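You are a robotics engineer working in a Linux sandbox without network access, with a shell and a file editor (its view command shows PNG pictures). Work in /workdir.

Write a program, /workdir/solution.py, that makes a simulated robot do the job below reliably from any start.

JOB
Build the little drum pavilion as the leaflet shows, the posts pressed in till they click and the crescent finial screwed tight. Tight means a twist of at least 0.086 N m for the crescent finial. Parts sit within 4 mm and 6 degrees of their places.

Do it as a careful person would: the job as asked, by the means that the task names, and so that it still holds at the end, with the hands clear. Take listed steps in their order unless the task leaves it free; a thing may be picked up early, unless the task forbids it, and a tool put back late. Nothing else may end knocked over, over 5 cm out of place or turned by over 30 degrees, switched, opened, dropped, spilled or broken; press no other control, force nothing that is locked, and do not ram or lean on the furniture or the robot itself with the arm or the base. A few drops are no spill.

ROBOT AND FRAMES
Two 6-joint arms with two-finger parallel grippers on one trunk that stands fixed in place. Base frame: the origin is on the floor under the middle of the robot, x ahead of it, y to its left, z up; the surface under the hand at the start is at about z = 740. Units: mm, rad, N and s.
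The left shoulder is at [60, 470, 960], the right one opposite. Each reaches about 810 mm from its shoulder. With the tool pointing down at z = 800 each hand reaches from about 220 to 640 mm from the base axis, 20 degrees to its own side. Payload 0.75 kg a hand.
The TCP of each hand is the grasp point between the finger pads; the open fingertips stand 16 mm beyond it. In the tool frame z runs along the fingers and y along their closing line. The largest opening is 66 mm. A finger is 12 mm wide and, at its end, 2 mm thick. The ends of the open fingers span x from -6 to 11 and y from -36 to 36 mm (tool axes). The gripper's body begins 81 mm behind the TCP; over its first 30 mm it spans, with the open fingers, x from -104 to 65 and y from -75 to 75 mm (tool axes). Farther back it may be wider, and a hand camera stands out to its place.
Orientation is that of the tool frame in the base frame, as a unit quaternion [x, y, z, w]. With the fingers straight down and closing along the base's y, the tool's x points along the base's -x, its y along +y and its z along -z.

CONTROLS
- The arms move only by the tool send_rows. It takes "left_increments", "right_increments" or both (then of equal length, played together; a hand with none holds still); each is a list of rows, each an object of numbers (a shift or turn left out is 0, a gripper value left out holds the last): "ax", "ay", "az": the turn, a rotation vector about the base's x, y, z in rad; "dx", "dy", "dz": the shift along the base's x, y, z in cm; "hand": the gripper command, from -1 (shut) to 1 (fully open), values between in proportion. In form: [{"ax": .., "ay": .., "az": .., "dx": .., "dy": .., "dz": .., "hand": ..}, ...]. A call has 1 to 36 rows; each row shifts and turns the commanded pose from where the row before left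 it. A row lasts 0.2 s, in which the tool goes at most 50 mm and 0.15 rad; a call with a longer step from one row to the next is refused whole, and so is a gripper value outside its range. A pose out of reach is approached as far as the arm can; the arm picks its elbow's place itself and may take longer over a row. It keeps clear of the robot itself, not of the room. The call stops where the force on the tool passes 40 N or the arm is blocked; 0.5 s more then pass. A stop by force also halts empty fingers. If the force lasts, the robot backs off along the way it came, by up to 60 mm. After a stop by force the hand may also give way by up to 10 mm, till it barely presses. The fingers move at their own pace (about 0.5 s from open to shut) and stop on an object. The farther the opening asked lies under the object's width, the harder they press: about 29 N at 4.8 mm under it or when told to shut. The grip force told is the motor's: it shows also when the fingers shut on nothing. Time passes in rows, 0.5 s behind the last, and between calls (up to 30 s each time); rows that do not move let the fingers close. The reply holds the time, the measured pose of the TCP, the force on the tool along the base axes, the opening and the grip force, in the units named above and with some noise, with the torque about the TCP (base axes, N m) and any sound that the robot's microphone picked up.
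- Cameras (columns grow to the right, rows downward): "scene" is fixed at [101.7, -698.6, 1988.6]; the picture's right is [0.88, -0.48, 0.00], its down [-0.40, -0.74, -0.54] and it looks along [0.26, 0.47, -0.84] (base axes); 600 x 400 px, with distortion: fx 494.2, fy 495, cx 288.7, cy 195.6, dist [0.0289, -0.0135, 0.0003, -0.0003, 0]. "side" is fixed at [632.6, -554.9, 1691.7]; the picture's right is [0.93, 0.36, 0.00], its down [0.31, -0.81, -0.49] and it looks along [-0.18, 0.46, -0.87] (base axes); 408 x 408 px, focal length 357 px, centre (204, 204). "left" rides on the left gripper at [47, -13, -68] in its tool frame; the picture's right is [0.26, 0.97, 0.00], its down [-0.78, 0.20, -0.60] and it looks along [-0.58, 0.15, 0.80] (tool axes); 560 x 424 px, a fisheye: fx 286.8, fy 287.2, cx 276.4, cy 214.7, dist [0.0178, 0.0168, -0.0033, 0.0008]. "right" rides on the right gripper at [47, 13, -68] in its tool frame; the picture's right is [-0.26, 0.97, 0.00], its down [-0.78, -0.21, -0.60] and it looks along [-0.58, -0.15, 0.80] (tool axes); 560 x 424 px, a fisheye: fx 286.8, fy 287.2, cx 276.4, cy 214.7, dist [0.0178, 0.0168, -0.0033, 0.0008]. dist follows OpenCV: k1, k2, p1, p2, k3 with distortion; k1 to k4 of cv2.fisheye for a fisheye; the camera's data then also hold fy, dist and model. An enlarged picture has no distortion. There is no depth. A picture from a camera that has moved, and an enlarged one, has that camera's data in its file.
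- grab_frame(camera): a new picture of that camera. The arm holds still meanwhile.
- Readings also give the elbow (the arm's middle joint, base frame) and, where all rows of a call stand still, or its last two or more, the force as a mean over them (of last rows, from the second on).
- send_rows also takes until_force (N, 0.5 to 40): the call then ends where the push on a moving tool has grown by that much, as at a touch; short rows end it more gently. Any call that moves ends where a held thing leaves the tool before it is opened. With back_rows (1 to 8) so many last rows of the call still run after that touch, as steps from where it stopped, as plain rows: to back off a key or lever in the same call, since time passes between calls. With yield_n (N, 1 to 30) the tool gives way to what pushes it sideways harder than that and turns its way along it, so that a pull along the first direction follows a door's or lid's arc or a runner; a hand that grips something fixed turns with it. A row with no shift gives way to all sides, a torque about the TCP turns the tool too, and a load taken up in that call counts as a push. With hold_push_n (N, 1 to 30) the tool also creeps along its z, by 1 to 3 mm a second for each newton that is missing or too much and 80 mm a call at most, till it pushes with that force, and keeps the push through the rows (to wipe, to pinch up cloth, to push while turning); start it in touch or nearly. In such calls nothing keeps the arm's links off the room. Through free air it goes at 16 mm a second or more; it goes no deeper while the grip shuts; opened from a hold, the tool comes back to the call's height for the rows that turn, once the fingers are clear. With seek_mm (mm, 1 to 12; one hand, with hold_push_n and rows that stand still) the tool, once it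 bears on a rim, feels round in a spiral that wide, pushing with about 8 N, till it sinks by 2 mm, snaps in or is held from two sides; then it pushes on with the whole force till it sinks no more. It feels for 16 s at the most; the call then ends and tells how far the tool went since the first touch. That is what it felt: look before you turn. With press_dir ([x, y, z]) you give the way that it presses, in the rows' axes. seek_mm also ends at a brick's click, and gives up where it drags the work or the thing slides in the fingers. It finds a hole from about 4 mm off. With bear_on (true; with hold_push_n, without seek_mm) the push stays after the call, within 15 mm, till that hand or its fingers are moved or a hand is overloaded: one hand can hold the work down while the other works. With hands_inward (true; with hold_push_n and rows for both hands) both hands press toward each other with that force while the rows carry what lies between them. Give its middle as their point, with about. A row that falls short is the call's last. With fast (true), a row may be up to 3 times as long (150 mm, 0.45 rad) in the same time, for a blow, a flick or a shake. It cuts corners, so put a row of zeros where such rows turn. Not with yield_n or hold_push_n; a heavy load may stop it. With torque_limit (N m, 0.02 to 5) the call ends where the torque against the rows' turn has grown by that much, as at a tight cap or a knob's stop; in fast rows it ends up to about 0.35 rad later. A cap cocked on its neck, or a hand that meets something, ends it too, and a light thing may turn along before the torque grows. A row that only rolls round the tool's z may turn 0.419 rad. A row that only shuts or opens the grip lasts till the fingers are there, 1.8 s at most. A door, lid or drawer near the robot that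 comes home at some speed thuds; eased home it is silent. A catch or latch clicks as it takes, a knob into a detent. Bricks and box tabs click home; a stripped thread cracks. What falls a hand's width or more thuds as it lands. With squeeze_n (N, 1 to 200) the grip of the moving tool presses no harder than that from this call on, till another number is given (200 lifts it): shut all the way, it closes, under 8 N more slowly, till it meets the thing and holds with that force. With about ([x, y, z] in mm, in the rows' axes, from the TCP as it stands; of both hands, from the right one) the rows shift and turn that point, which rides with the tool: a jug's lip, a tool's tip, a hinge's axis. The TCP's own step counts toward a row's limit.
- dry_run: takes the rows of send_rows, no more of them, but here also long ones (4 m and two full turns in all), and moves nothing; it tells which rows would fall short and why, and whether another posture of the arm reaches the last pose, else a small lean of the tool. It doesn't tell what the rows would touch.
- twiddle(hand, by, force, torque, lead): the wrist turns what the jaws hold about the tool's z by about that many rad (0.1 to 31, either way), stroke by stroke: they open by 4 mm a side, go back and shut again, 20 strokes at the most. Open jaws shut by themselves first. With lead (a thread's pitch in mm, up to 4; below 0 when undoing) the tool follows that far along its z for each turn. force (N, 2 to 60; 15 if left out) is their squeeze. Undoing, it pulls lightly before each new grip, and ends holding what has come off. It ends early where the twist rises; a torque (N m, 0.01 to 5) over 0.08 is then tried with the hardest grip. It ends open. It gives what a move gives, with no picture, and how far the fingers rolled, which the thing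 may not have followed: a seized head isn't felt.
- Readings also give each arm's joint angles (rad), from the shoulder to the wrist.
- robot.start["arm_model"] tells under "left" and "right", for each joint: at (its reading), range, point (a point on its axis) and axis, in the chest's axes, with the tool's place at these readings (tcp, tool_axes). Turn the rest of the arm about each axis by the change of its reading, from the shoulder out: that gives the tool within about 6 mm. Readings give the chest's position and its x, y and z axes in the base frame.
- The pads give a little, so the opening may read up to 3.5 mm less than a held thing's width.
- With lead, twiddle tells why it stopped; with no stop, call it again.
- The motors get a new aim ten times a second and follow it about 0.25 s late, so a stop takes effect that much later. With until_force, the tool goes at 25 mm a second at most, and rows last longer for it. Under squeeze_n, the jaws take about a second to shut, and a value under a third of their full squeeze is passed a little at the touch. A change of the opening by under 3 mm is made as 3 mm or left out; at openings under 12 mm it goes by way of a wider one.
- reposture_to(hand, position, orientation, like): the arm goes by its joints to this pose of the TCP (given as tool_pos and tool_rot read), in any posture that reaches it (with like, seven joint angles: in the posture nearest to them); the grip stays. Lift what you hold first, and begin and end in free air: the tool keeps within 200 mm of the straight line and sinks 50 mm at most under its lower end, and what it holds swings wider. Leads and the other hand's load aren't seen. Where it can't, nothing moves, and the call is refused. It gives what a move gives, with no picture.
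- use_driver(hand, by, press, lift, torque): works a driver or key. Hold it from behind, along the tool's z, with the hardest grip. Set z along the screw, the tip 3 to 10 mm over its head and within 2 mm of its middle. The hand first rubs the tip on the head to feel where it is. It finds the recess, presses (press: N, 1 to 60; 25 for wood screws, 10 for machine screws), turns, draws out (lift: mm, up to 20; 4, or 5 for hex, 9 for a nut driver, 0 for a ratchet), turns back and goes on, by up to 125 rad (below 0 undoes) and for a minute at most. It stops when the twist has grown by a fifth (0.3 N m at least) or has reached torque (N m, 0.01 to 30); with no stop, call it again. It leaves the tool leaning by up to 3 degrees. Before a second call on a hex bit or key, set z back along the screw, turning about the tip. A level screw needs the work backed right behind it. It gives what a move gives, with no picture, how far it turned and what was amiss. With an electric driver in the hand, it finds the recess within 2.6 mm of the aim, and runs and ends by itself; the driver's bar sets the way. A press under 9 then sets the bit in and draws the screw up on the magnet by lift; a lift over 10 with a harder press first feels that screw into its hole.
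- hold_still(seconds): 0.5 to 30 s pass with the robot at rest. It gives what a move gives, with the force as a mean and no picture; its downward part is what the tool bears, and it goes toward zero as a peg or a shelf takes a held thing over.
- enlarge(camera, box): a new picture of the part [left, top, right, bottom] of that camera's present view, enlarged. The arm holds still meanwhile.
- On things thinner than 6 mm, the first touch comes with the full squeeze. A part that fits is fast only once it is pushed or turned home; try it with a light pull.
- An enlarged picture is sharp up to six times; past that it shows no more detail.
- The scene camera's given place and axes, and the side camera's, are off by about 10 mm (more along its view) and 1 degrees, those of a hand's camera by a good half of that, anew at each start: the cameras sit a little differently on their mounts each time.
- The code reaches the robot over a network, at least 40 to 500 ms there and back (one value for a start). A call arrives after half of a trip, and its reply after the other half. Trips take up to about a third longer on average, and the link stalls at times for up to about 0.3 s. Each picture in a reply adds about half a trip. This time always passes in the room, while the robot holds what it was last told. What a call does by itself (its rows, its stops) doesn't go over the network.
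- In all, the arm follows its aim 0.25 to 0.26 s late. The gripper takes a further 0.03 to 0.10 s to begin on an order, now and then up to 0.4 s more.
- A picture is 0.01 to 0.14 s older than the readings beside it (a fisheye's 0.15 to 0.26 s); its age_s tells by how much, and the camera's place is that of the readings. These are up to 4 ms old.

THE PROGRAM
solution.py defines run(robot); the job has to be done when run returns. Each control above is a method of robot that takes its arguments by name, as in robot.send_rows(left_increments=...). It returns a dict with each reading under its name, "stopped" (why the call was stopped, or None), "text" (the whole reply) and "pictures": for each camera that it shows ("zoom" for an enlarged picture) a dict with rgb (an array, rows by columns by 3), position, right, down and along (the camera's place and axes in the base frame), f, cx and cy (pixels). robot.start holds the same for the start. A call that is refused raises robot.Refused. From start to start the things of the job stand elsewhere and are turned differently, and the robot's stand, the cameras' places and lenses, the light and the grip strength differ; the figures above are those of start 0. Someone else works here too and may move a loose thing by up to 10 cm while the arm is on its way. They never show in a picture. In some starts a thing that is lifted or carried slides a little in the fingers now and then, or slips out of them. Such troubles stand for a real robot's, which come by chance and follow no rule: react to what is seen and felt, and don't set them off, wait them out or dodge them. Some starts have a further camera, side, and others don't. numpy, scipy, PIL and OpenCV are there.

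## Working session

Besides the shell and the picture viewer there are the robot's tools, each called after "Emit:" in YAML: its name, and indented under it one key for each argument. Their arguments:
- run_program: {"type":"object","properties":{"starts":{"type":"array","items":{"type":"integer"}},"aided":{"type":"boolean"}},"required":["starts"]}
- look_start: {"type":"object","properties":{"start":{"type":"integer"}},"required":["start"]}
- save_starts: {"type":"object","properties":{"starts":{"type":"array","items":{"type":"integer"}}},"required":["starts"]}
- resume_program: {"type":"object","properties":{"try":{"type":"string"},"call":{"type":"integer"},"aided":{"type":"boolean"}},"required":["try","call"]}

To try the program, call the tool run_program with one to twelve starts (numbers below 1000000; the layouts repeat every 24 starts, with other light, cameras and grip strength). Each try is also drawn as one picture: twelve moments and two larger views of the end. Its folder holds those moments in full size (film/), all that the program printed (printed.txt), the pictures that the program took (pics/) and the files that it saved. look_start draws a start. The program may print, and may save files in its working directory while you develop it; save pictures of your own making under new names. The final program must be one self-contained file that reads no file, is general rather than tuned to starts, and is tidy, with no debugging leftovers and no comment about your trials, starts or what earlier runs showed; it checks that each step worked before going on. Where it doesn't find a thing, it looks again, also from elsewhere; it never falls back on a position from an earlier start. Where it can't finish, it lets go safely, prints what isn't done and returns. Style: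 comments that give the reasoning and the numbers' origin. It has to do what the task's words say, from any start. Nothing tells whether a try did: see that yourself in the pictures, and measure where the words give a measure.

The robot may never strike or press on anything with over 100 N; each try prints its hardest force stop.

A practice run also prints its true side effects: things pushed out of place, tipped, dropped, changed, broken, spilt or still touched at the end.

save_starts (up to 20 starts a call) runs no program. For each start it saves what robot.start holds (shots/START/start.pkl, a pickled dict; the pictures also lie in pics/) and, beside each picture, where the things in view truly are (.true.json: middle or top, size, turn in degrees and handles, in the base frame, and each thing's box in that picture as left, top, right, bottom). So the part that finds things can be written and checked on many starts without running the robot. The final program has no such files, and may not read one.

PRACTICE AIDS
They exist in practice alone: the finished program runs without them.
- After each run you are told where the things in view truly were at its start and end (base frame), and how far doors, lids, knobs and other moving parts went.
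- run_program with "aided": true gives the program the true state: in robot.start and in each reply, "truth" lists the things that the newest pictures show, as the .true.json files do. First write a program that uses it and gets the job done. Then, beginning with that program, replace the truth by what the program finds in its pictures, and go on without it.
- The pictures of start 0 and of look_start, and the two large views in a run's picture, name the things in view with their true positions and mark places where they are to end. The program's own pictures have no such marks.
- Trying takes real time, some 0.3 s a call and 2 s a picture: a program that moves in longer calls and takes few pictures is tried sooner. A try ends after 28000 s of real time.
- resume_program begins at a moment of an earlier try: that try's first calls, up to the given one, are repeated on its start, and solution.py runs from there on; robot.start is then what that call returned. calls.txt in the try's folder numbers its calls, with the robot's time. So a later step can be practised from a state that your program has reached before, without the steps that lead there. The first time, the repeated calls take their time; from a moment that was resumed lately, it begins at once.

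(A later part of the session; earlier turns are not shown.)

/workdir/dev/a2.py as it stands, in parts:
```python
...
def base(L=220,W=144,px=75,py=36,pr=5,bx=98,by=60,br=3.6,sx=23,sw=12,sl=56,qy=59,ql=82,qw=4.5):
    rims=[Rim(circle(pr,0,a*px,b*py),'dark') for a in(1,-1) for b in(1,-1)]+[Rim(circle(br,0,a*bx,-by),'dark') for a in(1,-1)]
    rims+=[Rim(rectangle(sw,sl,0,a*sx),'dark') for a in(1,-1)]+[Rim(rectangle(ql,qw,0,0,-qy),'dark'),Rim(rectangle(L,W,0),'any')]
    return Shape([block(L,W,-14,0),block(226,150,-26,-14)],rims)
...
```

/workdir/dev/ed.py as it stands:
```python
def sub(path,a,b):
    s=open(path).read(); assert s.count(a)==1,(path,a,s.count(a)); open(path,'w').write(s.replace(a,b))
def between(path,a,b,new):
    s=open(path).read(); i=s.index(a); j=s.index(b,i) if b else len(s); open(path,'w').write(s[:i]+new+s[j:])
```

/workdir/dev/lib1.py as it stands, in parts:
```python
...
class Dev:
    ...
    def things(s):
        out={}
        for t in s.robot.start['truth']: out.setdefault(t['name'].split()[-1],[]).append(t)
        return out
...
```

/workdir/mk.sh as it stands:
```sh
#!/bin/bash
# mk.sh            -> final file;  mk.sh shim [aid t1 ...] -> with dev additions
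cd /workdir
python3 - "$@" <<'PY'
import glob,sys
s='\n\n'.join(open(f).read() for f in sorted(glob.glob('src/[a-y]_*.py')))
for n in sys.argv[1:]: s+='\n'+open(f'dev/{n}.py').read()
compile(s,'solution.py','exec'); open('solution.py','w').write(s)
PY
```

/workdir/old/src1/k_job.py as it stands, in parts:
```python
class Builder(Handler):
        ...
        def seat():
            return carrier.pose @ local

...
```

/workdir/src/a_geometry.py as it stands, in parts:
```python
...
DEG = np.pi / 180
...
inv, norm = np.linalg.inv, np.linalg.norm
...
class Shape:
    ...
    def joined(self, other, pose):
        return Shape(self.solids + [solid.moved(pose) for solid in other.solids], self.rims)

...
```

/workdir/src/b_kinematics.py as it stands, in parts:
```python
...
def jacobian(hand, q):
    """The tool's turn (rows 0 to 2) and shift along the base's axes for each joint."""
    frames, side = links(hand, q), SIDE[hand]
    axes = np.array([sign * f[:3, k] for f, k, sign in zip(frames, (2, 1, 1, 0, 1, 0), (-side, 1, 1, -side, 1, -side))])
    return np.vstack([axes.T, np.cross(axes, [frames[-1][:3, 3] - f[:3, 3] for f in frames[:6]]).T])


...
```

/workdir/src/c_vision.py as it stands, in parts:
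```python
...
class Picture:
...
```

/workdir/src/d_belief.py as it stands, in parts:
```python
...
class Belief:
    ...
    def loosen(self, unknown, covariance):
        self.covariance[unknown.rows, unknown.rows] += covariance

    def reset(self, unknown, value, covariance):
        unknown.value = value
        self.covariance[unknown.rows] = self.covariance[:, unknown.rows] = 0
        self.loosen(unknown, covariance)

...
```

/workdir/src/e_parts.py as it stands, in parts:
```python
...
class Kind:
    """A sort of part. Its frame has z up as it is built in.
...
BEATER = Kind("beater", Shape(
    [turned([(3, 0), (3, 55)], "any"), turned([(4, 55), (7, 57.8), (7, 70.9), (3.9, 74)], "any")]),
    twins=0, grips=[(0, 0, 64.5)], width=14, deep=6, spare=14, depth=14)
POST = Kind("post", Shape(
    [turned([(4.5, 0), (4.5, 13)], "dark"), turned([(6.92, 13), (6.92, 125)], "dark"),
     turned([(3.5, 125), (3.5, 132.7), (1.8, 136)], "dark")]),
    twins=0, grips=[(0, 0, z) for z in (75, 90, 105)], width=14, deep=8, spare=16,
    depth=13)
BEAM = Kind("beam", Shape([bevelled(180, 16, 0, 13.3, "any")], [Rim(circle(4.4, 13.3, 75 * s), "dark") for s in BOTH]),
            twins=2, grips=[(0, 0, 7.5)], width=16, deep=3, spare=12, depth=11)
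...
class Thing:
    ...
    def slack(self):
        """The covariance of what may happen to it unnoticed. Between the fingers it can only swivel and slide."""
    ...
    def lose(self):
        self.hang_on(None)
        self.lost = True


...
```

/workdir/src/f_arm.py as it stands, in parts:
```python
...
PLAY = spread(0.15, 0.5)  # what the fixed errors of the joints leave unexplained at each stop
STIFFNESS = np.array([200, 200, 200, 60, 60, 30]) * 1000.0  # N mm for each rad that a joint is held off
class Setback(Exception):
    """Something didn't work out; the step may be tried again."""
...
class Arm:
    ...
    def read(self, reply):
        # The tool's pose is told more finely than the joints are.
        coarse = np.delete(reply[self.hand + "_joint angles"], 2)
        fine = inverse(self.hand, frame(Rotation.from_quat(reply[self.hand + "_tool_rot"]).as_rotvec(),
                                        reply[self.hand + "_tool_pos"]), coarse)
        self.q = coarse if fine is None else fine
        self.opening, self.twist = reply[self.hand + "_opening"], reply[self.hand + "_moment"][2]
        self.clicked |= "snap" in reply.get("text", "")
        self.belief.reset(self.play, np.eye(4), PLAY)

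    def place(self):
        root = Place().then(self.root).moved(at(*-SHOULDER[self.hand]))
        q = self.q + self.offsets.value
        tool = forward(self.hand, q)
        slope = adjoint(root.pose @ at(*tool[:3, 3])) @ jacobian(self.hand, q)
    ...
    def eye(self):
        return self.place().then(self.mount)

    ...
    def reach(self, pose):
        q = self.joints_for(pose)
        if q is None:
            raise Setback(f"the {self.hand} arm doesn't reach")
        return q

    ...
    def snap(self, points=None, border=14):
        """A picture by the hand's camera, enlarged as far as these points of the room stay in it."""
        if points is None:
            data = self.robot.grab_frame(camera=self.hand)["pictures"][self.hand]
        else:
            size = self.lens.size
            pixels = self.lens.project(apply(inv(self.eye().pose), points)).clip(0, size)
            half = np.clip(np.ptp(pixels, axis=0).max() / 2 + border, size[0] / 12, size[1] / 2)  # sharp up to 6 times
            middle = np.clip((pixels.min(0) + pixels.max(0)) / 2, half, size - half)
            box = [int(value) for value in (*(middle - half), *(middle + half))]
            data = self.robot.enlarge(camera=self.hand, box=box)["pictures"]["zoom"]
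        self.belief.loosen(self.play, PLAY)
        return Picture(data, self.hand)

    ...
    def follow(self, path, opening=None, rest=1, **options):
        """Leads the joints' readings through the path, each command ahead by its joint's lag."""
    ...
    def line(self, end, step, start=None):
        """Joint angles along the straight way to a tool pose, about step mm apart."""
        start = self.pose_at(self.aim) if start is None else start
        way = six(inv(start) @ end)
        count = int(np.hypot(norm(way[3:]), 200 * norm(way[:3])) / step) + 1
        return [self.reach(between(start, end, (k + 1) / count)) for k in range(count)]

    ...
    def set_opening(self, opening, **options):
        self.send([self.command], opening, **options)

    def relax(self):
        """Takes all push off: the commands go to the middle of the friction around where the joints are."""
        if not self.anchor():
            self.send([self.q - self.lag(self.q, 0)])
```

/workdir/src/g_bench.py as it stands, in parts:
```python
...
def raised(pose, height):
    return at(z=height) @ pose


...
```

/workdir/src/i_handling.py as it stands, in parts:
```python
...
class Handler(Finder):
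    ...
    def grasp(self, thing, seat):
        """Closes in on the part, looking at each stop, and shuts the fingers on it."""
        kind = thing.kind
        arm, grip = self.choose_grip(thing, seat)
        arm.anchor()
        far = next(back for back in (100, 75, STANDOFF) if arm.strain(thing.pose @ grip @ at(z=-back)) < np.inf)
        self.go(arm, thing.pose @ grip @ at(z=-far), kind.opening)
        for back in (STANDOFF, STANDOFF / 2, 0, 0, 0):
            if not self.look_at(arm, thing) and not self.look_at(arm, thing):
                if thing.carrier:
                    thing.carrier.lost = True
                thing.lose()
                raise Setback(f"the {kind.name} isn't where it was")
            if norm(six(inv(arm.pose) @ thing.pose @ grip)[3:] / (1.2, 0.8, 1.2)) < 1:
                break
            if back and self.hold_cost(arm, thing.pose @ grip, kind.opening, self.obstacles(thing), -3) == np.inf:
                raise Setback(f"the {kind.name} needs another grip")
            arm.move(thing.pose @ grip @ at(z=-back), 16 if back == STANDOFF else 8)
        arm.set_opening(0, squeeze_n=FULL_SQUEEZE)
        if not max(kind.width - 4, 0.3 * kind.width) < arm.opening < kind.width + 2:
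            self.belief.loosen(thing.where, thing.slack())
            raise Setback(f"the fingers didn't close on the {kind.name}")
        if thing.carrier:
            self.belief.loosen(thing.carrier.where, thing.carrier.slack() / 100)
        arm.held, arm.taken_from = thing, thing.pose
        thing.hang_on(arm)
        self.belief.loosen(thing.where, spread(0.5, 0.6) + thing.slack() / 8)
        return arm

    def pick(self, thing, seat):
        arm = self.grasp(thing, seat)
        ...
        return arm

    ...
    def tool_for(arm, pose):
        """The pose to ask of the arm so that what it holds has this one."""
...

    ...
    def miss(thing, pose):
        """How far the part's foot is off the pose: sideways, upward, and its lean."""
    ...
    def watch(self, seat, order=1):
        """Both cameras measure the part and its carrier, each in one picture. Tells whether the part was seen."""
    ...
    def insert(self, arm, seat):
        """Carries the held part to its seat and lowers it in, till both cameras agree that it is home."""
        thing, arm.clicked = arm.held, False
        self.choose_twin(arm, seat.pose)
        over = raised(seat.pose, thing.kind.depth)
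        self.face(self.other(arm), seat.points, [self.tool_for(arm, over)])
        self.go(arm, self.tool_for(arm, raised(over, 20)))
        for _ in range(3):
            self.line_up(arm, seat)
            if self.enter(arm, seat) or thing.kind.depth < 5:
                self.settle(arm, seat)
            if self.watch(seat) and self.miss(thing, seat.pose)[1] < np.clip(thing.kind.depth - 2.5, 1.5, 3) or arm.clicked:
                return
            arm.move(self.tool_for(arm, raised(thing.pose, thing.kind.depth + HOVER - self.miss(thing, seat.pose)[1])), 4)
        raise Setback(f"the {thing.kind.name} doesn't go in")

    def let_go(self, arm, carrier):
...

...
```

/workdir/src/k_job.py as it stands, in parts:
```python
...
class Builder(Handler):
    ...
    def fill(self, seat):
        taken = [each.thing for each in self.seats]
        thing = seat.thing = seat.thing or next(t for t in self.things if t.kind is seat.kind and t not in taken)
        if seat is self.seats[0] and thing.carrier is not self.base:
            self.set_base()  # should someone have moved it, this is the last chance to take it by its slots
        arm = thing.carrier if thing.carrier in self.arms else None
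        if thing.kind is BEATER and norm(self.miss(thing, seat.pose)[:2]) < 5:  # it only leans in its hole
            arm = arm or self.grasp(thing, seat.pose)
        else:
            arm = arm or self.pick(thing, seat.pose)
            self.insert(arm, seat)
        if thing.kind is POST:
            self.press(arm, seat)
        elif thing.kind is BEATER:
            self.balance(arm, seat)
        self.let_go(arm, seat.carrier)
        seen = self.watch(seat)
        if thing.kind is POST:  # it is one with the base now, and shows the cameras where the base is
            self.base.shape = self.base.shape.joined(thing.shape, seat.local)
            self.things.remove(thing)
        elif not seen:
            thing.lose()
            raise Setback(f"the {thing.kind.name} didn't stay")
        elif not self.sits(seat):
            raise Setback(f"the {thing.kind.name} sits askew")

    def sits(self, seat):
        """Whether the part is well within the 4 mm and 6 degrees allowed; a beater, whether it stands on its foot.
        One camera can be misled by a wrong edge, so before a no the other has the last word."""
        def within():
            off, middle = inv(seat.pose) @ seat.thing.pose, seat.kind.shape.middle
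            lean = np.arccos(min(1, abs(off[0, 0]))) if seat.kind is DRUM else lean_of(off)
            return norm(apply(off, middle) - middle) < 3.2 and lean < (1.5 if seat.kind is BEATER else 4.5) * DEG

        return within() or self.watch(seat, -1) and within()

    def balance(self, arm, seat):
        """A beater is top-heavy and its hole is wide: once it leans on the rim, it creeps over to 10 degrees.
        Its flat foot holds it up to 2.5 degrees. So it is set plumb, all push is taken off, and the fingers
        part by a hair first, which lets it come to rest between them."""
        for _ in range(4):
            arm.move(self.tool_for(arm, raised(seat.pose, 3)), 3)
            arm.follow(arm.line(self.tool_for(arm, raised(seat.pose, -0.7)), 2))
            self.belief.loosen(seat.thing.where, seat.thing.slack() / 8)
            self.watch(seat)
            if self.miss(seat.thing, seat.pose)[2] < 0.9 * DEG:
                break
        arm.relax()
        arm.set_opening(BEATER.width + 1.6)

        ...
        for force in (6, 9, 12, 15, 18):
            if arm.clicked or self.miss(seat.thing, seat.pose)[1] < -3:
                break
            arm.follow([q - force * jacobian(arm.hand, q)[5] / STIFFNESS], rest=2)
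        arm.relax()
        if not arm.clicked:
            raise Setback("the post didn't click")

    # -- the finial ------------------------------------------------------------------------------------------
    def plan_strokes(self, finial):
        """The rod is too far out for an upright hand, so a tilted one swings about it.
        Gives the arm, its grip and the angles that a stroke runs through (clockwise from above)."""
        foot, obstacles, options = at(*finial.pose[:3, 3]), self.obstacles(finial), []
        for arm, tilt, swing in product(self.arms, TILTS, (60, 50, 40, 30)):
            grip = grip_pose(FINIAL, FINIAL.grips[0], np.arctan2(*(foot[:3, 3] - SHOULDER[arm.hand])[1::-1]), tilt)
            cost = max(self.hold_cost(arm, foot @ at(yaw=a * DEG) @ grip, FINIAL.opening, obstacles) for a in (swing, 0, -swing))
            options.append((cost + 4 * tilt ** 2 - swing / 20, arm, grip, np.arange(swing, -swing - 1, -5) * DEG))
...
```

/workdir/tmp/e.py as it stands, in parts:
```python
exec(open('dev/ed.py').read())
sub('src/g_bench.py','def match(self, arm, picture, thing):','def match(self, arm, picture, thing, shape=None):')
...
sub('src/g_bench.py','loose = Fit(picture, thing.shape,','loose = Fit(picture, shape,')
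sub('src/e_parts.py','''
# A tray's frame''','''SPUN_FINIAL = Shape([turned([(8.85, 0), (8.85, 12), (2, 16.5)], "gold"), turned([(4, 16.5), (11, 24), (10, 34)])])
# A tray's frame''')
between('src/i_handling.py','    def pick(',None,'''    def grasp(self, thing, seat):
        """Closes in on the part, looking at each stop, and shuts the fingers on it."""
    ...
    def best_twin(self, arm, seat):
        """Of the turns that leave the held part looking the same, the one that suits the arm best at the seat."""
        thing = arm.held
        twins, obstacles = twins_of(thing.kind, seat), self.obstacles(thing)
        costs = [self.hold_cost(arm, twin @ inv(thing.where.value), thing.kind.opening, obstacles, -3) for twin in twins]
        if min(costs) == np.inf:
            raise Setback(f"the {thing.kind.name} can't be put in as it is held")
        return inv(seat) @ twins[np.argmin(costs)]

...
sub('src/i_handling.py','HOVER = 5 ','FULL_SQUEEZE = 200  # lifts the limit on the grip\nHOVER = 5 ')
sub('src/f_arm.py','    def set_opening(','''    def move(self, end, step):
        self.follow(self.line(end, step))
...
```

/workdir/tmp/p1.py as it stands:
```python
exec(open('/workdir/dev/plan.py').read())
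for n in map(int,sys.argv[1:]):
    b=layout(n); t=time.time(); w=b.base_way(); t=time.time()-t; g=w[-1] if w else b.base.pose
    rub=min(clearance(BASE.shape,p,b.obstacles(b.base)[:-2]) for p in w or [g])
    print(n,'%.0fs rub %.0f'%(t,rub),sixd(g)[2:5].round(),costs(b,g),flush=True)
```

```bash
cd /workdir && export OMP_NUM_THREADS=1 OPENBLAS_NUM_THREADS=1 && python3 - <<'E'
exec(open('dev/ed.py').read())
sub('src/e_parts.py',"""width=14, deep=8, spare=16,
    depth=13)
""","""width=14, deep=8, spare=16, depth=13)
# A post taken by its tenon, so that the fingertips can push on its shoulder.
TENON = Kind("post", POST.shape, twins=0, grips=[(0, 0, 133)], width=7, deep=4, spare=18, depth=13)
""")
between('src/k_job.py',"""        if thing.kind is BEATER and norm(""","    def sits(self","""        if thing.kind in (BEATER, TENON) and norm(self.miss(thing, seat.pose)[:2]) < 6:  # it stands in its hole
            arm = arm or self.grasp(thing, seat.pose)
        else:
            thing.kind = thing.kind if arm else seat.kind
            arm = arm or self.pick(thing, seat.pose)
            self.insert(arm, seat)
        if seat.kind is POST:
            self.press(arm, seat)
        elif seat.kind is BEATER:
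            self.balance(arm, seat)
        self.let_go(arm, seat.carrier)
        seen = self.watch(seat)
        if seat.kind is POST and arm.clicked:  # it is one with the base now, and shows the cameras where that is
            self.base.shape = self.base.shape.joined(thing.shape, seat.local)
            self.things.remove(thing)
        elif not seen:
            thing.lose()
            raise Setback(f"the {seat.kind.name} didn't stay")
        elif seat.kind is POST:  # the click takes about 15 N, and a weak grip slides down the post at less
            thing.kind = TENON
            raise Setback("the post didn't click")
        elif not self.sits(seat):
            raise Setback(f"the {seat.kind.name} sits askew")

""")
between('src/k_job.py',"""    def balance(self""","    # -- the finial","""    def plumb(self, arm, seat, heights, degrees):
        \"\"\"Rights the held part in its hole, moving it through these heights, till it leans by less than degrees.\"\"\"
        for _ in range(4):
            for height in heights:
                arm.follow(arm.line(self.tool_for(arm, raised(seat.pose, height)), 2.5))
            self.belief.loosen(seat.thing.where, seat.thing.slack() / 8)
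            self.watch(seat)
            if self.miss(seat.thing, seat.pose)[2] < degrees * DEG:
                return

    def balance(self, arm, seat):
        \"\"\"A beater is top-heavy and its hole is wide: once it leans on the rim, it creeps over to 10 degrees.
        Its flat foot holds it up to 2.5 degrees. So it is set down plumb and very lightly, all push is taken off,
        and the fingers part by a hair first, which lets it come to rest between them.\"\"\"
        self.plumb(arm, seat, (3, -0.7), 0.9)
        arm.relax()
        arm.set_opening(BEATER.width + 1.6)

    def press(self, arm, seat):
        \"\"\"Pushes straight down, ever harder, till the post clicks or the fingers slide down it.
        Each joint is set off by its share of the force.\"\"\"
        if not arm.clicked and self.miss(seat.thing, seat.pose)[2] > 1.5 * DEG:
            self.plumb(arm, seat, (1,), 1.5)
        q = arm.reach(self.tool_for(arm, raised(seat.pose, -0.5)))
        for force in (6, 9, 13, 18, 24):
            if arm.clicked or self.miss(seat.thing, seat.pose)[1] < (-9 if seat.thing.kind is TENON else -3):
                break
            arm.follow([q - force * jacobian(arm.hand, q)[5] / STIFFNESS], rest=2)
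        arm.relax()

""")
sub('src/i_handling.py',"""        thing, arm.clicked = arm.held, False
        self.choose_twin""","""        thing = arm.held
        self.choose_twin""")
sub('src/i_handling.py',"""        arm.held, arm.taken_from = thing, thing.pose
""","""        arm.held, arm.taken_from, arm.clicked = thing, thing.pose, False
""")
sub('src/f_arm.py',"""            data = self.robot.grab_frame(camera=self.hand)["pictures"][self.hand]
""","""            reply = self.robot.grab_frame(camera=self.hand)
""")
sub('src/f_arm.py',"""            data = self.robot.enlarge(camera=self.hand, box=box)["pictures"]["zoom"]
        self.belief.loosen(self.play, PLAY)
        return Picture(data, self.hand)""","""            reply = self.robot.enlarge(camera=self.hand, box=box)
        self.listen(reply)
        self.belief.loosen(self.play, PLAY)
        return Picture(reply["pictures"][self.hand if points is None else "zoom"], self.hand)""")
sub('src/f_arm.py',"""        self.clicked |= "snap" in reply.get("text", "")
        self.belief.reset(self.play, np.eye(4), PLAY)
""","""        self.belief.reset(self.play, np.eye(4), PLAY)
        self.listen(reply)

    def listen(self, reply):
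        self.clicked |= "snap" in reply.get("text", "")
""")
E
(timeout 570 python3 tmp/p1.py 0 17 5 7 11 10 2 > tmp/o1.txt 2>&1 & timeout 570 python3 tmp/p1.py 1 6 19 16 3 9 18 > tmp/o2.txt 2>&1; wait; cat tmp/o1.txt tmp/o2.txt | cut -c1-260 | head -30)
```

```text
0 7s rub 3 [-110.  382.  -85.] crL35:1+1 crL20:0+2 drL15:0+2 plL55:2+3 beL30:0+0 beL10:0+0 poL45:0+1 poL35:0+0 poL30:0+0 poL10:0+0 beR0:3+0 beR0:3+0 roR10:0+0 doR0:7+1 fiR5:3+1
17 6s rub 9 [-120.  382.  -80.] crL30:1+0 crL20:0+1 drL15:0+2 plL55:2+3 beL25:0+0 beL10:0+0 poL40:0+1 poL30:0+0 poL25:0+0 poL15:0+0 beR0:3+0 beR0:3+0 roR5:0+0 doR0:9+1 fiR5:3+1
5 6s rub 4 [-100.  355.  -60.] crL25:0+1 crL15:0+1 drL25:1+1 plL55:2+3 beL25:0+0 beL10:0+0 poL35:0+1 poL30:0+0 poL20:0+0 poL10:0+0 beR0:3+0 beR0:4+0 roR10:0+0 doR0:2+1 fiR5:3+1
7 5s rub 12 [-120.  412.  -25.] crL20:0+0 crL15:0+1 drL5:0+2 plL55:1+3 beL20:0+0 beL10:0+0 poL35:0+0 poL25:0+0 poL25:0+0 poL20:0+0 beR10:4+0 beR10:4+0 roR20:0+0 doR15:12+1 fiR15:3+2
11 6s rub 16 [-90. 355. -10.] crL15:0+0 crL5:0+1 drL5:0+0 plL45:2+6 beL20:0+0 beL10:0+0 poL25:0+0 poL20:0+0 poL5:0+0 poL10:0+0 beR15:5+0 beR0:4+0 roR15:0+0 doR10:3+1 fiR10:3+2
10 6s rub 12 [-90. 355.   0.] crL15:0+0 crL5:0+1 drL5:0+0 plL50:2+5 beL20:0+0 beL10:0+0 poL25:0+0 poL20:0+0 poL10:0+0 poL10:0+0 beR10:4+0 beR5:5+0 roR15:0+0 doR20:9+1 fiR15:4+2
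2 6s rub 13 [-110.  355.   30.] crL10:0+0 crL5:0+1 drL0:0+0 plL45:1+5 beL5:0+0 beL10:0+0 poL20:0+0 poL15:0+0 poL5:0+0 poL10:0+0 beR10:4+1 beR10:4+0 roR20:0+0 doR15:3+1 fiR20:4+2
1 5s rub 14 [-110.  449.   95.] crL10:0+0 crL10:0+1 drL5:0+0 plL55:1+3 beL10:0+0 beL10:0+0 poL25:0+0 poL25:0+0 poL25:0+0 poL20:0+0 beR40:6+1 beR35:6+0 roR45:1+0 doR40:4+2 fiR45:5+2
6 6s rub 13 [-120.  387.   95.] crL10:0+0 crL10:0+1 drL0:0+0 plL55:2+3 beL10:0+0 beL10:0+0 poL15:0+0 poL15:0+0 poL5:0+0 poL10:0+0 beR30:7+0 beR30:5+0 roR35:0+0 doR35:4+1 fiR40:5+2
19 5s rub 16 [-110.  440.   55.] crL10:0+0 crL10:0+1 drL10:0+1 plL55:1+3 beL10:0+0 beL10:0+0 poL30:0+0 poL25:0+0 poL25:0+0 poL20:0+0 beR30:5+1 beR25:5+0 roR35:0+0 doR35:4+1 fiR35:5+2
16 6s rub 17 [-90. 355.  75.] crL10:0+0 crL5:0+1 drL0:0+0 plL45:2+5 beL10:0+0 beL10:0+0 poL10:0+0 poL5:0+0 poL10:0+0 poL10:0+0 beR30:6+0 beR20:5+0 roR30:0+0 doR30:4+1 fiR30:5+2
3 6s rub 5 [-110.  384.   20.] crL10:0+0 crL5:0+1 drL5:0+0 plL55:2+3 beL10:0+0 beL10:0+0 poL25:0+0 poL25:0+0 poL15:0+0 poL10:0+0 beR15:5+0 beR10:4+0 roR20:0+0 doR20:3+1 fiR20:5+2
9 5s rub 12 [-120.  397.  -30.] crL20:0+0 crL10:0+1 drL5:0+2 plL55:2+3 beL15:0+0 beL10:0+0 poL35:0+0 poL25:0+0 poL20:0+0 poL15:0+0 beR5:3+0 beR5:4+0 roR15:0+0 doR10:3+1 fiR15:4+2
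18 5s rub 15 [-120.  433.    5.] crL20:0+0 crL10:0+1 drL5:0+2 plL55:1+3 beL15:0+0 beL10:0+0 poL35:0+0 poL35:0+0 poL25:0+0 poL20:0+0 beR20:4+0 beR15:4+0 roR25:0+0 doR25:4+1 fiR25:4+2
```

```bash
cd /workdir && ./mk.sh shim
```

```text
(no output)
```

Emit:
run_program:
  starts: [5,6,17,19,26,27,28,32,33,38]
  aided: true

```text
start 5: the program ran to its end; ended at 593 s after 399 calls; force stops 0; side effects: bedug beater0 on the floor; picture: runs/031_start5/film.png
truly, at the start (base frame, mm): drum stand base middle [392.0, -109.0, 753.0], turned 71.0 degrees; drum cradle middle [487.0, 293.0, 783.0], turned -88.0 degrees; drum cradle middle [490.0, 233.0, 783.0], turned -88.0 degrees; little drum middle [376.0, 264.0, 774.0], turned -88.0 degrees; front plaque middle [376.0, 144.0, 768.0], turned -88.0 degrees; drum beater middle [492.0, 168.0, 785.0], turned -88.0 degrees; drum beater middle [494.0, 118.0, 785.0], turned -88.0 degrees; roof beam middle [331.0, -393.0, 754.0], turned -64.0 degrees; roof beam middle [404.0, -380.0, 754.0], turned -90.0 degrees; little roof middle [567.0, -380.0, 794.0], turned -90.0 degrees; little dome middle [457.0, -330.0, 761.0], turned -90.0 degrees; dark post middle [585.0, 302.0, 819.0], turned -88.0 degrees; dark post middle [587.0, 247.0, 819.0], turned -88.0 degrees; dark post middle [589.0, 192.0, 819.0], turned -88.0 degrees; dark post middle [591.0, 137.0, 819.0], turned -88.0 degrees; crescent finial middle [445.0, -412.0, 765.0], turned -89.0 degrees
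truly, at the end (base frame, mm): drum stand base middle [341.0, -152.0, 758.0], turned -123.0 degrees; drum cradle middle [349.0, -128.0, 797.0], turned -122.0 degrees; drum cradle middle [329.0, -171.0, 792.0], turned -123.0 degrees; little drum middle [436.0, 28.0, 767.0], turned 57.0 degrees; front plaque middle [292.0, -119.0, 775.0], turned -123.0 degrees; drum beater middle [313.0, -76.0, 6.0], turned 116.0 degrees; drum beater middle [243.0, -199.0, 795.0], turned -138.0 degrees; roof beam middle [331.0, -393.0, 754.0], turned -64.0 degrees; roof beam middle [404.0, -380.0, 754.0], turned -90.0 degrees; little roof middle [567.0, -380.0, 794.0], turned -90.0 degrees; little dome middle [457.0, -330.0, 761.0], turned -90.0 degrees; dark post middle [585.0, 302.0, 819.0], turned -88.0 degrees; dark post middle [587.0, 247.0, 819.0], turned -88.0 degrees; dark post middle [270.0, -192.0, 828.0], turned -158.0 degrees; dark post middle [330.0, -232.0, 828.0], turned -155.0 degrees; crescent finial middle [445.0, -412.0, 765.0], turned -89.0 degrees
312 put in a post: the post didn't click
318 put in a post: the post isn't where it was
348 put in a post: the base isn't where it was
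351 put in a post: the right arm was stopped: stopped in row 8 (right hand): the held thing left the tool; the commanded pose is now the measured one
397 Giving up: the base is nowhere to be seen. Not done: put in a post; put in a post; put in a post; check the parts on the base; put in a beam; put in a beam; put in a roof; put in a dome; put in a finial; screw the finial tight; check the pavilion

start 6: the program ran to its end; ended at 1172 s after 795 calls; force stops 0; side effects: none; picture: runs/031_start6/film.png
truly, at the start (base frame, mm): drum stand base middle [484.0, 83.0, 753.0], turned 16.0 degrees; drum cradle middle [512.0, 481.0, 783.0], turned -82.0 degrees; drum cradle middle [520.0, 422.0, 783.0], turned -82.0 degrees; little drum middle [404.0, 441.0, 774.0], turned -82.0 degrees; front plaque middle [416.0, 321.0, 768.0], turned -82.0 degrees; drum beater middle [529.0, 357.0, 785.0], turned -82.0 degrees; drum beater middle [536.0, 308.0, 785.0], turned -82.0 degrees; roof beam middle [359.0, -184.0, 754.0], turned 81.0 degrees; roof beam middle [398.0, -188.0, 754.0], turned -92.0 degrees; little roof middle [561.0, -193.0, 794.0], turned -92.0 degrees; little dome middle [462.0, -85.0, 761.0], turned -69.0 degrees; dark post middle [608.0, 500.0, 819.0], turned -82.0 degrees; dark post middle [615.0, 445.0, 819.0], turned -82.0 degrees; dark post middle [623.0, 391.0, 819.0], turned -82.0 degrees; dark post middle [631.0, 336.0, 819.0], turned -82.0 degrees; crescent finial middle [456.0, -226.0, 765.0], turned -4.0 degrees
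truly, at the end (base frame, mm): drum stand base middle [377.0, 104.0, 753.0], turned -109.0 degrees; drum cradle middle [385.0, 125.0, 787.0], turned -110.0 degrees; drum cradle middle [370.0, 83.0, 787.0], turned -110.0 degrees; little drum middle [377.0, 104.0, 835.0], turned -110.0 degrees; front plaque middle [322.0, 123.0, 772.0], turned -109.0 degrees; drum beater middle [353.0, 217.0, 789.0], turned -108.0 degrees; drum beater middle [289.0, 31.0, 789.0], turned -139.0 degrees; roof beam middle [411.0, 93.0, 885.0], turned 70.0 degrees; roof beam middle [343.0, 117.0, 885.0], turned -110.0 degrees; little roof middle [377.0, 105.0, 930.0], turned -111.0 degrees; little dome middle [377.0, 105.0, 954.0], turned -94.0 degrees; dark post middle [368.0, 187.0, 821.0], turned -133.0 degrees; dark post middle [436.0, 163.0, 821.0], turned -4.0 degrees; dark post middle [318.0, 45.0, 821.0], turned -124.0 degrees; dark post middle [386.0, 22.0, 821.0], turned -169.0 degrees; crescent finial middle [377.0, 105.0, 984.0], turned -132.0 degrees
530 put in a finial: the finial isn't where it was
779 the finial is tight: 0.18 N m

start 17: the program ran to its end; ended at 411 s after 305 calls; force stops 0; side effects: none; picture: runs/031_start17/film.png
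truly, at the start (base frame, mm): drum stand base middle [418.0, -82.0, 753.0], turned -98.0 degrees; drum cradle middle [517.0, 285.0, 783.0], turned -89.0 degrees; drum cradle middle [519.0, 225.0, 783.0], turned -89.0 degrees; little drum middle [405.0, 258.0, 774.0], turned -89.0 degrees; front plaque middle [403.0, 137.0, 768.0], turned -89.0 degrees; drum beater middle [520.0, 160.0, 785.0], turned -89.0 degrees; drum beater middle [521.0, 110.0, 785.0], turned -89.0 degrees; roof beam middle [348.0, -339.0, 754.0], turned 91.0 degrees; roof beam middle [394.0, -401.0, 754.0], turned -103.0 degrees; little roof middle [563.0, -391.0, 794.0], turned -95.0 degrees; little dome middle [419.0, -243.0, 758.0], turned 161.0 degrees; dark post middle [615.0, 292.0, 819.0], turned -89.0 degrees; dark post middle [616.0, 237.0, 819.0], turned -89.0 degrees; dark post middle [617.0, 182.0, 819.0], turned -89.0 degrees; dark post middle [618.0, 127.0, 819.0], turned -89.0 degrees; crescent finial middle [459.0, -355.0, 765.0], turned -124.0 degrees
truly, at the end (base frame, mm): drum stand base middle [374.0, -63.0, 753.0], turned -103.0 degrees; drum cradle middle [380.0, -41.0, 787.0], turned -103.0 degrees; drum cradle middle [370.0, -86.0, 787.0], turned -103.0 degrees; little drum middle [375.0, -63.0, 835.0], turned -103.0 degrees; front plaque middle [317.0, -51.0, 772.0], turned -103.0 degrees; drum beater middle [520.0, 160.0, 785.0], turned -89.0 degrees; drum beater middle [291.0, -147.0, 789.0], turned -98.0 degrees; roof beam middle [348.0, -339.0, 754.0], turned 91.0 degrees; roof beam middle [394.0, -401.0, 754.0], turned -103.0 degrees; little roof middle [563.0, -391.0, 794.0], turned -95.0 degrees; little dome middle [419.0, -243.0, 758.0], turned 161.0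 degrees; dark post middle [615.0, 292.0, 819.0], turned -89.0 degrees; dark post middle [616.0, 237.0, 819.0], turned -89.0 degrees; dark post middle [617.0, 182.0, 819.0], turned -89.0 degrees; dark post middle [618.0, 127.0, 819.0], turned -89.0 degrees; crescent finial middle [459.0, -355.0, 765.0], turned -124.0 degrees
208 put in a beater: the beater sits askew
231 put in a beater: the beater sits askew
256 put in a beater: the beater sits askew
278 put in a beater: the beater sits askew
303 put in a beater: the beater sits askew
303 Giving up: no success in 5 tries. Not done: put in a beater; put in a beater; put in a post; put in a post; put in a post; put in a post; check the parts on the base; put in a beam; put in a beam; put in a roof; put in a dome; put in a finial; screw the finial tight; check the pavilion

start 19: the program ran to its end; ended at 1423 s after 838 calls; force stops 0; side effects: none; picture: runs/031_start19/film.png
truly, at the start (base frame, mm): drum stand base middle [496.0, 74.0, 753.0], turned 156.0 degrees; drum cradle middle [571.0, 436.0, 783.0], turned -85.0 degrees; drum cradle middle [576.0, 376.0, 783.0], turned -85.0 degrees; little drum middle [436.0, 460.0, 774.0], turned -22.0 degrees; front plaque middle [466.0, 281.0, 768.0], turned -85.0 degrees; drum beater middle [582.0, 311.0, 785.0], turned -85.0 degrees; drum beater middle [586.0, 261.0, 785.0], turned -85.0 degrees; roof beam middle [392.0, -188.0, 754.0], turned -95.0 degrees; roof beam middle [444.0, -193.0, 754.0], turned -95.0 degrees; little roof middle [606.0, -208.0, 794.0], turned -95.0 degrees; little dome middle [506.0, -128.0, 761.0], turned 17.0 degrees; dark post middle [668.0, 449.0, 819.0], turned -85.0 degrees; dark post middle [673.0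, 394.0, 819.0], turned -85.0 degrees; dark post middle [677.0, 339.0, 819.0], turned -85.0 degrees; dark post middle [682.0, 284.0, 819.0], turned -85.0 degrees; crescent finial middle [492.0, -248.0, 765.0], turned 85.0 degrees
truly, at the end (base frame, mm): drum stand base middle [421.0, 73.0, 753.0], turned -122.0 degrees; drum cradle middle [434.0, 92.0, 787.0], turned -122.0 degrees; drum cradle middle [409.0, 53.0, 787.0], turned -122.0 degrees; little drum middle [422.0, 73.0, 835.0], turned -122.0 degrees; front plaque middle [371.0, 104.0, 772.0], turned -122.0 degrees; drum beater middle [422.0, 189.0, 789.0], turned -107.0 degrees; drum beater middle [318.0, 23.0, 789.0], turned -138.0 degrees; roof beam middle [391.0, 92.0, 885.0], turned -123.0 degrees; roof beam middle [451.0, 53.0, 885.0], turned 57.0 degrees; little roof middle [421.0, 73.0, 930.0], turned -124.0 degrees; little dome middle [422.0, 73.0, 954.0], turned -10.0 degrees; dark post middle [431.0, 155.0, 821.0], turned -152.0 degrees; dark post middle [491.0, 117.0, 821.0], turned 133.0 degrees; dark post middle [350.0, 29.0, 821.0], turned -92.0 degrees; dark post middle [411.0, -10.0, 821.0], turned -137.0 degrees; crescent finial middle [421.0, 73.0, 984.0], turned -149.0 degrees
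296 put in a beater: the beater sits askew
822 the finial is tight: 0.20 N m

start 26: the program ran to its end; ended at 1168 s after 819 calls; force stops 0; side effects: none; picture: runs/031_start26/film.png
truly, at the start (base frame, mm): drum stand base middle [443.0, 46.0, 753.0], turned -11.0 degrees; drum cradle middle [485.0, 380.0, 783.0], turned -94.0 degrees; drum cradle middle [481.0, 320.0, 783.0], turned -94.0 degrees; little drum middle [371.0, 363.0, 774.0], turned -94.0 degrees; front plaque middle [358.0, 243.0, 768.0], turned -94.0 degrees; drum beater middle [477.0, 255.0, 785.0], turned -94.0 degrees; drum beater middle [474.0, 206.0, 785.0], turned -94.0 degrees; roof beam middle [353.0, -217.0, 754.0], turned -107.0 degrees; roof beam middle [399.0, -249.0, 754.0], turned -94.0 degrees; little roof middle [562.0, -259.0, 794.0], turned -94.0 degrees; little dome middle [455.0, -202.0, 761.0], turned -94.0 degrees; dark post middle [583.0, 379.0, 819.0], turned -94.0 degrees; dark post middle [579.0, 324.0, 819.0], turned -94.0 degrees; dark post middle [576.0, 269.0, 819.0], turned -94.0 degrees; dark post middle [572.0, 214.0, 819.0], turned -94.0 degrees; crescent finial middle [448.0, -302.0, 765.0], turned 86.0 degrees
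truly, at the end (base frame, mm): drum stand base middle [348.0, 31.0, 753.0], turned -110.0 degrees; drum cradle middle [357.0, 53.0, 787.0], turned -110.0 degrees; drum cradle middle [340.0, 9.0, 787.0], turned -110.0 degrees; little drum middle [349.0, 32.0, 835.0], turned -110.0 degrees; front plaque middle [293.0, 51.0, 772.0], turned -110.0 degrees; drum beater middle [326.0, 145.0, 789.0], turned -130.0 degrees; drum beater middle [257.0, -39.0, 789.0], turned -155.0 degrees; roof beam middle [315.0, 44.0, 885.0], turned -111.0 degrees; roof beam middle [382.0, 18.0, 885.0], turned -111.0 degrees; little roof middle [349.0, 32.0, 930.0], turned -112.0 degrees; little dome middle [348.0, 33.0, 954.0], turned -90.0 degrees; dark post middle [340.0, 114.0, 821.0], turned -141.0 degrees; dark post middle [408.0, 89.0, 821.0], turned -5.0 degrees; dark post middle [288.0, -27.0, 821.0], turned -125.0 degrees; dark post middle [356.0, -52.0, 821.0], turned -170.0 degrees; crescent finial middle [349.0, 32.0, 984.0], turned 44.0 degrees
32 set the base in reach: the base isn't where it was
803 the finial is tight: 0.18 N m

start 27: the program ran to its end; ended at 1182 s after 864 calls; force stops 0; side effects: none; picture: runs/031_start27/film.png
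truly, at the start (base frame, mm): drum stand base middle [409.0, 27.0, 753.0], turned 94.0 degrees; drum cradle middle [517.0, 385.0, 783.0], turned -87.0 degrees; drum cradle middle [520.0, 325.0, 783.0], turned -87.0 degrees; little drum middle [373.0, 405.0, 774.0], turned 148.0 degrees; front plaque middle [407.0, 234.0, 768.0], turned -87.0 degrees; drum beater middle [524.0, 260.0, 785.0], turned -87.0 degrees; drum beater middle [526.0, 210.0, 785.0], turned -87.0 degrees; roof beam middle [337.0, -199.0, 754.0], turned -110.0 degrees; roof beam middle [402.0, -276.0, 754.0], turned -90.0 degrees; little roof middle [565.0, -276.0, 794.0], turned -90.0 degrees; little dome middle [455.0, -226.0, 761.0], turned -90.0 degrees; dark post middle [614.0, 396.0, 819.0], turned -87.0 degrees; dark post middle [617.0, 341.0, 819.0], turned -87.0 degrees; dark post middle [620.0, 286.0, 819.0], turned -87.0 degrees; dark post middle [623.0, 231.0, 819.0], turned -87.0 degrees; crescent finial middle [452.0, -313.0, 765.0], turned -142.0 degrees
truly, at the end (base frame, mm): drum stand base middle [370.0, 25.0, 753.0], turned -110.0 degrees; drum cradle middle [378.0, 46.0, 787.0], turned -110.0 degrees; drum cradle middle [362.0, 2.0, 787.0], turned -110.0 degrees; little drum middle [370.0, 25.0, 835.0], turned 70.0 degrees; front plaque middle [313.0, 45.0, 772.0], turned -110.0 degrees; drum beater middle [347.0, 137.0, 789.0], turned -111.0 degrees; drum beater middle [279.0, -47.0, 789.0], turned -112.0 degrees; roof beam middle [403.0, 12.0, 885.0], turned -111.0 degrees; roof beam middle [336.0, 38.0, 885.0], turned -111.0 degrees; little roof middle [370.0, 26.0, 930.0], turned -112.0 degrees; little dome middle [370.0, 25.0, 954.0], turned 0.0 degrees; dark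 post middle [362.0, 107.0, 821.0], turned -141.0 degrees; dark post middle [429.0, 83.0, 821.0], turned 116.0 degrees; dark post middle [310.0, -33.0, 821.0], turned -111.0 degrees; dark post middle [378.0, -58.0, 821.0], turned -155.0 degrees; crescent finial middle [370.0, 26.0, 984.0], turned -136.0 degrees
238 put in a beater: the beater sits askew
302 put in a beater: the beater sits askew
589 put in a finial: the finial isn't where it was
598 put in a finial: the finial isn't where it was
850 the finial is tight: 0.20 N m

start 28: the program ran to its end; ended at 1205 s after 821 calls; force stops 0; side effects: none; picture: runs/031_start28/film.png
truly, at the start (base frame, mm): drum stand base middle [444.0, 25.0, 753.0], turned 24.0 degrees; drum cradle middle [467.0, 382.0, 783.0], turned -87.0 degrees; drum cradle middle [470.0, 322.0, 783.0], turned -87.0 degrees; little drum middle [402.0, 391.0, 775.0], turned 96.0 degrees; front plaque middle [357.0, 231.0, 768.0], turned -87.0 degrees; drum beater middle [474.0, 257.0, 785.0], turned -87.0 degrees; drum beater middle [476.0, 207.0, 785.0], turned -87.0 degrees; roof beam middle [297.0, -329.0, 754.0], turned -94.0 degrees; roof beam middle [352.0, -277.0, 754.0], turned -93.0 degrees; little roof middle [508.0, -361.0, 794.0], turned 86.0 degrees; little dome middle [410.0, -185.0, 761.0], turned -129.0 degrees; dark post middle [564.0, 392.0, 819.0], turned -87.0 degrees; dark post middle [567.0, 337.0, 819.0], turned -87.0 degrees; dark post middle [570.0, 282.0, 819.0], turned -87.0 degrees; dark post middle [573.0, 227.0, 819.0], turned -87.0 degrees; crescent finial middle [411.0, -345.0, 765.0], turned -140.0 degrees
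truly, at the end (base frame, mm): drum stand base middle [367.0, 10.0, 753.0], turned -90.0 degrees; drum cradle middle [368.0, 32.0, 787.0], turned -90.0 degrees; drum cradle middle [367.0, -13.0, 787.0], turned -90.0 degrees; little drum middle [368.0, 9.0, 835.0], turned 90.0 degrees; front plaque middle [308.0, 10.0, 772.0], turned -90.0 degrees; drum beater middle [307.0, 109.0, 789.0], turned -120.0 degrees; drum beater middle [306.0, -87.0, 789.0], turned -135.0 degrees; roof beam middle [403.0, 9.0, 885.0], turned 89.0 degrees; roof beam middle [331.0, 9.0, 885.0], turned -91.0 degrees; little roof middle [367.0, 9.0, 930.0], turned 88.0 degrees; little dome middle [367.0, 10.0, 954.0], turned -127.0 degrees; dark post middle [331.0, 85.0, 821.0], turned -135.0 degrees; dark post middle [403.0, 85.0, 821.0], turned -135.0 degrees; dark post middle [330.0, -65.0, 821.0], turned 150.0 degrees; dark post middle [402.0, -65.0, 821.0], turned -134.0 degrees; crescent finial middle [367.0, 9.0, 984.0], turned -121.0 degrees
441 put in a beam: the beam isn't where it was
543 put in a finial: the finial isn't where it was
554 put in a finial: the finial isn't where it was
807 the finial is tight: 0.26 N m

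start 32: the program ran to its end; ended at 1269 s after 874 calls; force stops 0; side effects: none; picture: runs/031_start32/film.png
truly, at the start (base frame, mm): drum stand base middle [390.0, -5.0, 753.0], turned -18.0 degrees; drum cradle middle [465.0, 387.0, 783.0], turned -89.0 degrees; drum cradle middle [466.0, 327.0, 783.0], turned -89.0 degrees; little drum middle [316.0, 403.0, 774.0], turned 23.0 degrees; front plaque middle [351.0, 239.0, 768.0], turned -89.0 degrees; drum beater middle [468.0, 262.0, 785.0], turned -89.0 degrees; drum beater middle [469.0, 212.0, 785.0], turned -89.0 degrees; roof beam middle [303.0, -277.0, 754.0], turned -89.0 degrees; roof beam middle [355.0, -276.0, 754.0], turned -89.0 degrees; little roof middle [518.0, -273.0, 794.0], turned -89.0 degrees; little dome middle [418.0, -236.0, 761.0], turned 6.0 degrees; dark post middle [562.0, 394.0, 819.0], turned -89.0 degrees; dark post middle [564.0, 339.0, 819.0], turned -89.0 degrees; dark post middle [565.0, 284.0, 819.0], turned -89.0 degrees; dark post middle [566.0, 229.0, 819.0], turned -89.0 degrees; crescent finial middle [404.0, -297.0, 765.0], turned 45.0 degrees
truly, at the end (base frame, mm): drum stand base middle [350.0, 11.0, 753.0], turned -90.0 degrees; drum cradle middle [351.0, 34.0, 787.0], turned 90.0 degrees; drum cradle middle [351.0, -13.0, 787.0], turned -90.0 degrees; little drum middle [351.0, 10.0, 835.0], turned -90.0 degrees; front plaque middle [291.0, 10.0, 772.0], turned -90.0 degrees; drum beater middle [290.0, 109.0, 789.0], turned -119.0 degrees; drum beater middle [290.0, -87.0, 789.0], turned -136.0 degrees; roof beam middle [386.0, 10.0, 885.0], turned 90.0 degrees; roof beam middle [314.0, 11.0, 885.0], turned -90.0 degrees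; little roof middle [351.0, 9.0, 930.0], turned -91.0 degrees; little dome middle [351.0, 9.0, 954.0], turned 11.0 degrees; dark post middle [314.0, 86.0, 821.0], turned -134.0 degrees; dark post middle [386.0, 86.0, 821.0], turned 134.0 degrees; dark post middle [315.0, -64.0, 821.0], turned 151.0 degrees; dark post middle [387.0, -64.0, 821.0], turned -164.0 degrees; crescent finial middle [351.0, 9.0, 984.0], turned 61.0 degrees
259 put in a beater: the beater sits askew
603 put in a finial: the finial isn't where it was
856 the finial is tight: 0.25 N m

start 33: the program ran to its end; ended at 1344 s after 821 calls; force stops 0; side effects: none; picture: runs/031_start33/film.png
truly, at the start (base frame, mm): drum stand base middle [488.0, -42.0, 753.0], turned -91.0 degrees; drum cradle middle [530.0, 340.0, 783.0], turned -87.0 degrees; drum cradle middle [533.0, 280.0, 783.0], turned -87.0 degrees; little drum middle [419.0, 309.0, 774.0], turned -87.0 degrees; front plaque middle [420.0, 189.0, 768.0], turned -87.0 degrees; drum beater middle [536.0, 215.0, 785.0], turned -87.0 degrees; drum beater middle [539.0, 165.0, 785.0], turned -87.0 degrees; roof beam middle [355.0, -251.0, 754.0], turned 94.0 degrees; roof beam middle [404.0, -335.0, 754.0], turned -88.0 degrees; little roof middle [567.0, -331.0, 794.0], turned -88.0 degrees; little dome middle [449.0, -220.0, 761.0], turned -47.0 degrees; dark post middle [627.0, 350.0, 819.0], turned -87.0 degrees; dark post middle [630.0, 295.0, 819.0], turned -87.0 degrees; dark post middle [633.0, 240.0, 819.0], turned -87.0 degrees; dark post middle [635.0, 185.0, 819.0], turned -87.0 degrees; crescent finial middle [458.0, -348.0, 765.0], turned -13.0 degrees
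truly, at the end (base frame, mm): drum stand base middle [378.0, -29.0, 753.0], turned -120.0 degrees; drum cradle middle [390.0, -10.0, 787.0], turned -120.0 degrees; drum cradle middle [367.0, -49.0, 787.0], turned -120.0 degrees; little drum middle [378.0, -30.0, 835.0], turned -120.0 degrees; front plaque middle [327.0, 0.0, 772.0], turned -120.0 degrees; drum beater middle [376.0, 86.0, 789.0], turned -104.0 degrees; drum beater middle [278.0, -84.0, 789.0], turned -121.0 degrees; roof beam middle [347.0, -11.0, 885.0], turned 60.0 degrees; roof beam middle [409.0, -47.0, 885.0], turned -121.0 degrees; little roof middle [378.0, -30.0, 930.0], turned -121.0 degrees; little dome middle [377.0, -30.0, 954.0], turned -26.0 degrees; dark post middle [384.0, 54.0, 821.0], turned -150.0 degrees; dark post middle [447.0, 18.0, 821.0], turned 135.0 degrees; dark post middle [310.0, -76.0, 821.0], turned -135.0 degrees; dark post middle [372.0, -112.0, 821.0], turned -135.0 degrees; crescent finial middle [378.0, -30.0, 984.0], turned 32.0 degrees
217 put in a beater: the beater sits askew
243 put in a beater: the beater sits askew
806 the finial is tight: 0.21 N m

start 38: the program ran to its end; ended at 1300 s after 798 calls; force stops 0; side effects: none; picture: runs/031_start38/film.png
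truly, at the start (base frame, mm): drum stand base middle [445.0, -69.0, 753.0], turned -156.0 degrees; drum cradle middle [520.0, 333.0, 783.0], turned -94.0 degrees; drum cradle middle [515.0, 273.0, 783.0], turned -94.0 degrees; little drum middle [340.0, 143.0, 774.0], turned 89.0 degrees; front plaque middle [392.0, 197.0, 768.0], turned -94.0 degrees; drum beater middle [511.0, 208.0, 785.0], turned -94.0 degrees; drum beater middle [507.0, 158.0, 785.0], turned -94.0 degrees; roof beam middle [321.0, -425.0, 754.0], turned -95.0 degrees; roof beam middle [391.0, -328.0, 754.0], turned -90.0 degrees; little roof middle [554.0, -329.0, 794.0], turned -90.0 degrees; little dome middle [444.0, -278.0, 761.0], turned -90.0 degrees; dark post middle [617.0, 330.0, 819.0], turned -94.0 degrees; dark post middle [613.0, 276.0, 819.0], turned -94.0 degrees; dark post middle [609.0, 221.0, 819.0], turned -94.0 degrees; dark post middle [605.0, 166.0, 819.0], turned -94.0 degrees; crescent finial middle [431.0, -362.0, 765.0], turned -56.0 degrees
truly, at the end (base frame, mm): drum stand base middle [365.0, -17.0, 753.0], turned -119.0 degrees; drum cradle middle [376.0, 2.0, 787.0], turned -119.0 degrees; drum cradle middle [354.0, -38.0, 787.0], turned -119.0 degrees; little drum middle [365.0, -18.0, 835.0], turned 61.0 degrees; front plaque middle [313.0, 11.0, 772.0], turned -119.0 degrees; drum beater middle [359.0, 98.0, 789.0], turned -120.0 degrees; drum beater middle [265.0, -74.0, 789.0], turned -134.0 degrees; roof beam middle [396.0, -35.0, 885.0], turned -119.0 degrees; roof beam middle [333.0, 0.0, 885.0], turned -119.0 degrees; little roof middle [364.0, -18.0, 930.0], turned -120.0 degrees; little dome middle [364.0, -18.0, 954.0], turned -43.0 degrees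; dark post middle [369.0, 66.0, 821.0], turned -149.0 degrees; dark post middle [432.0, 31.0, 821.0], turned 136.0 degrees; dark post middle [297.0, -66.0, 821.0], turned -150.0 degrees; dark post middle [360.0, -100.0, 821.0], turned -164.0 degrees; crescent finial middle [364.0, -18.0, 984.0], turned 37.0 degrees
782 the finial is tight: 0.17 N m
```

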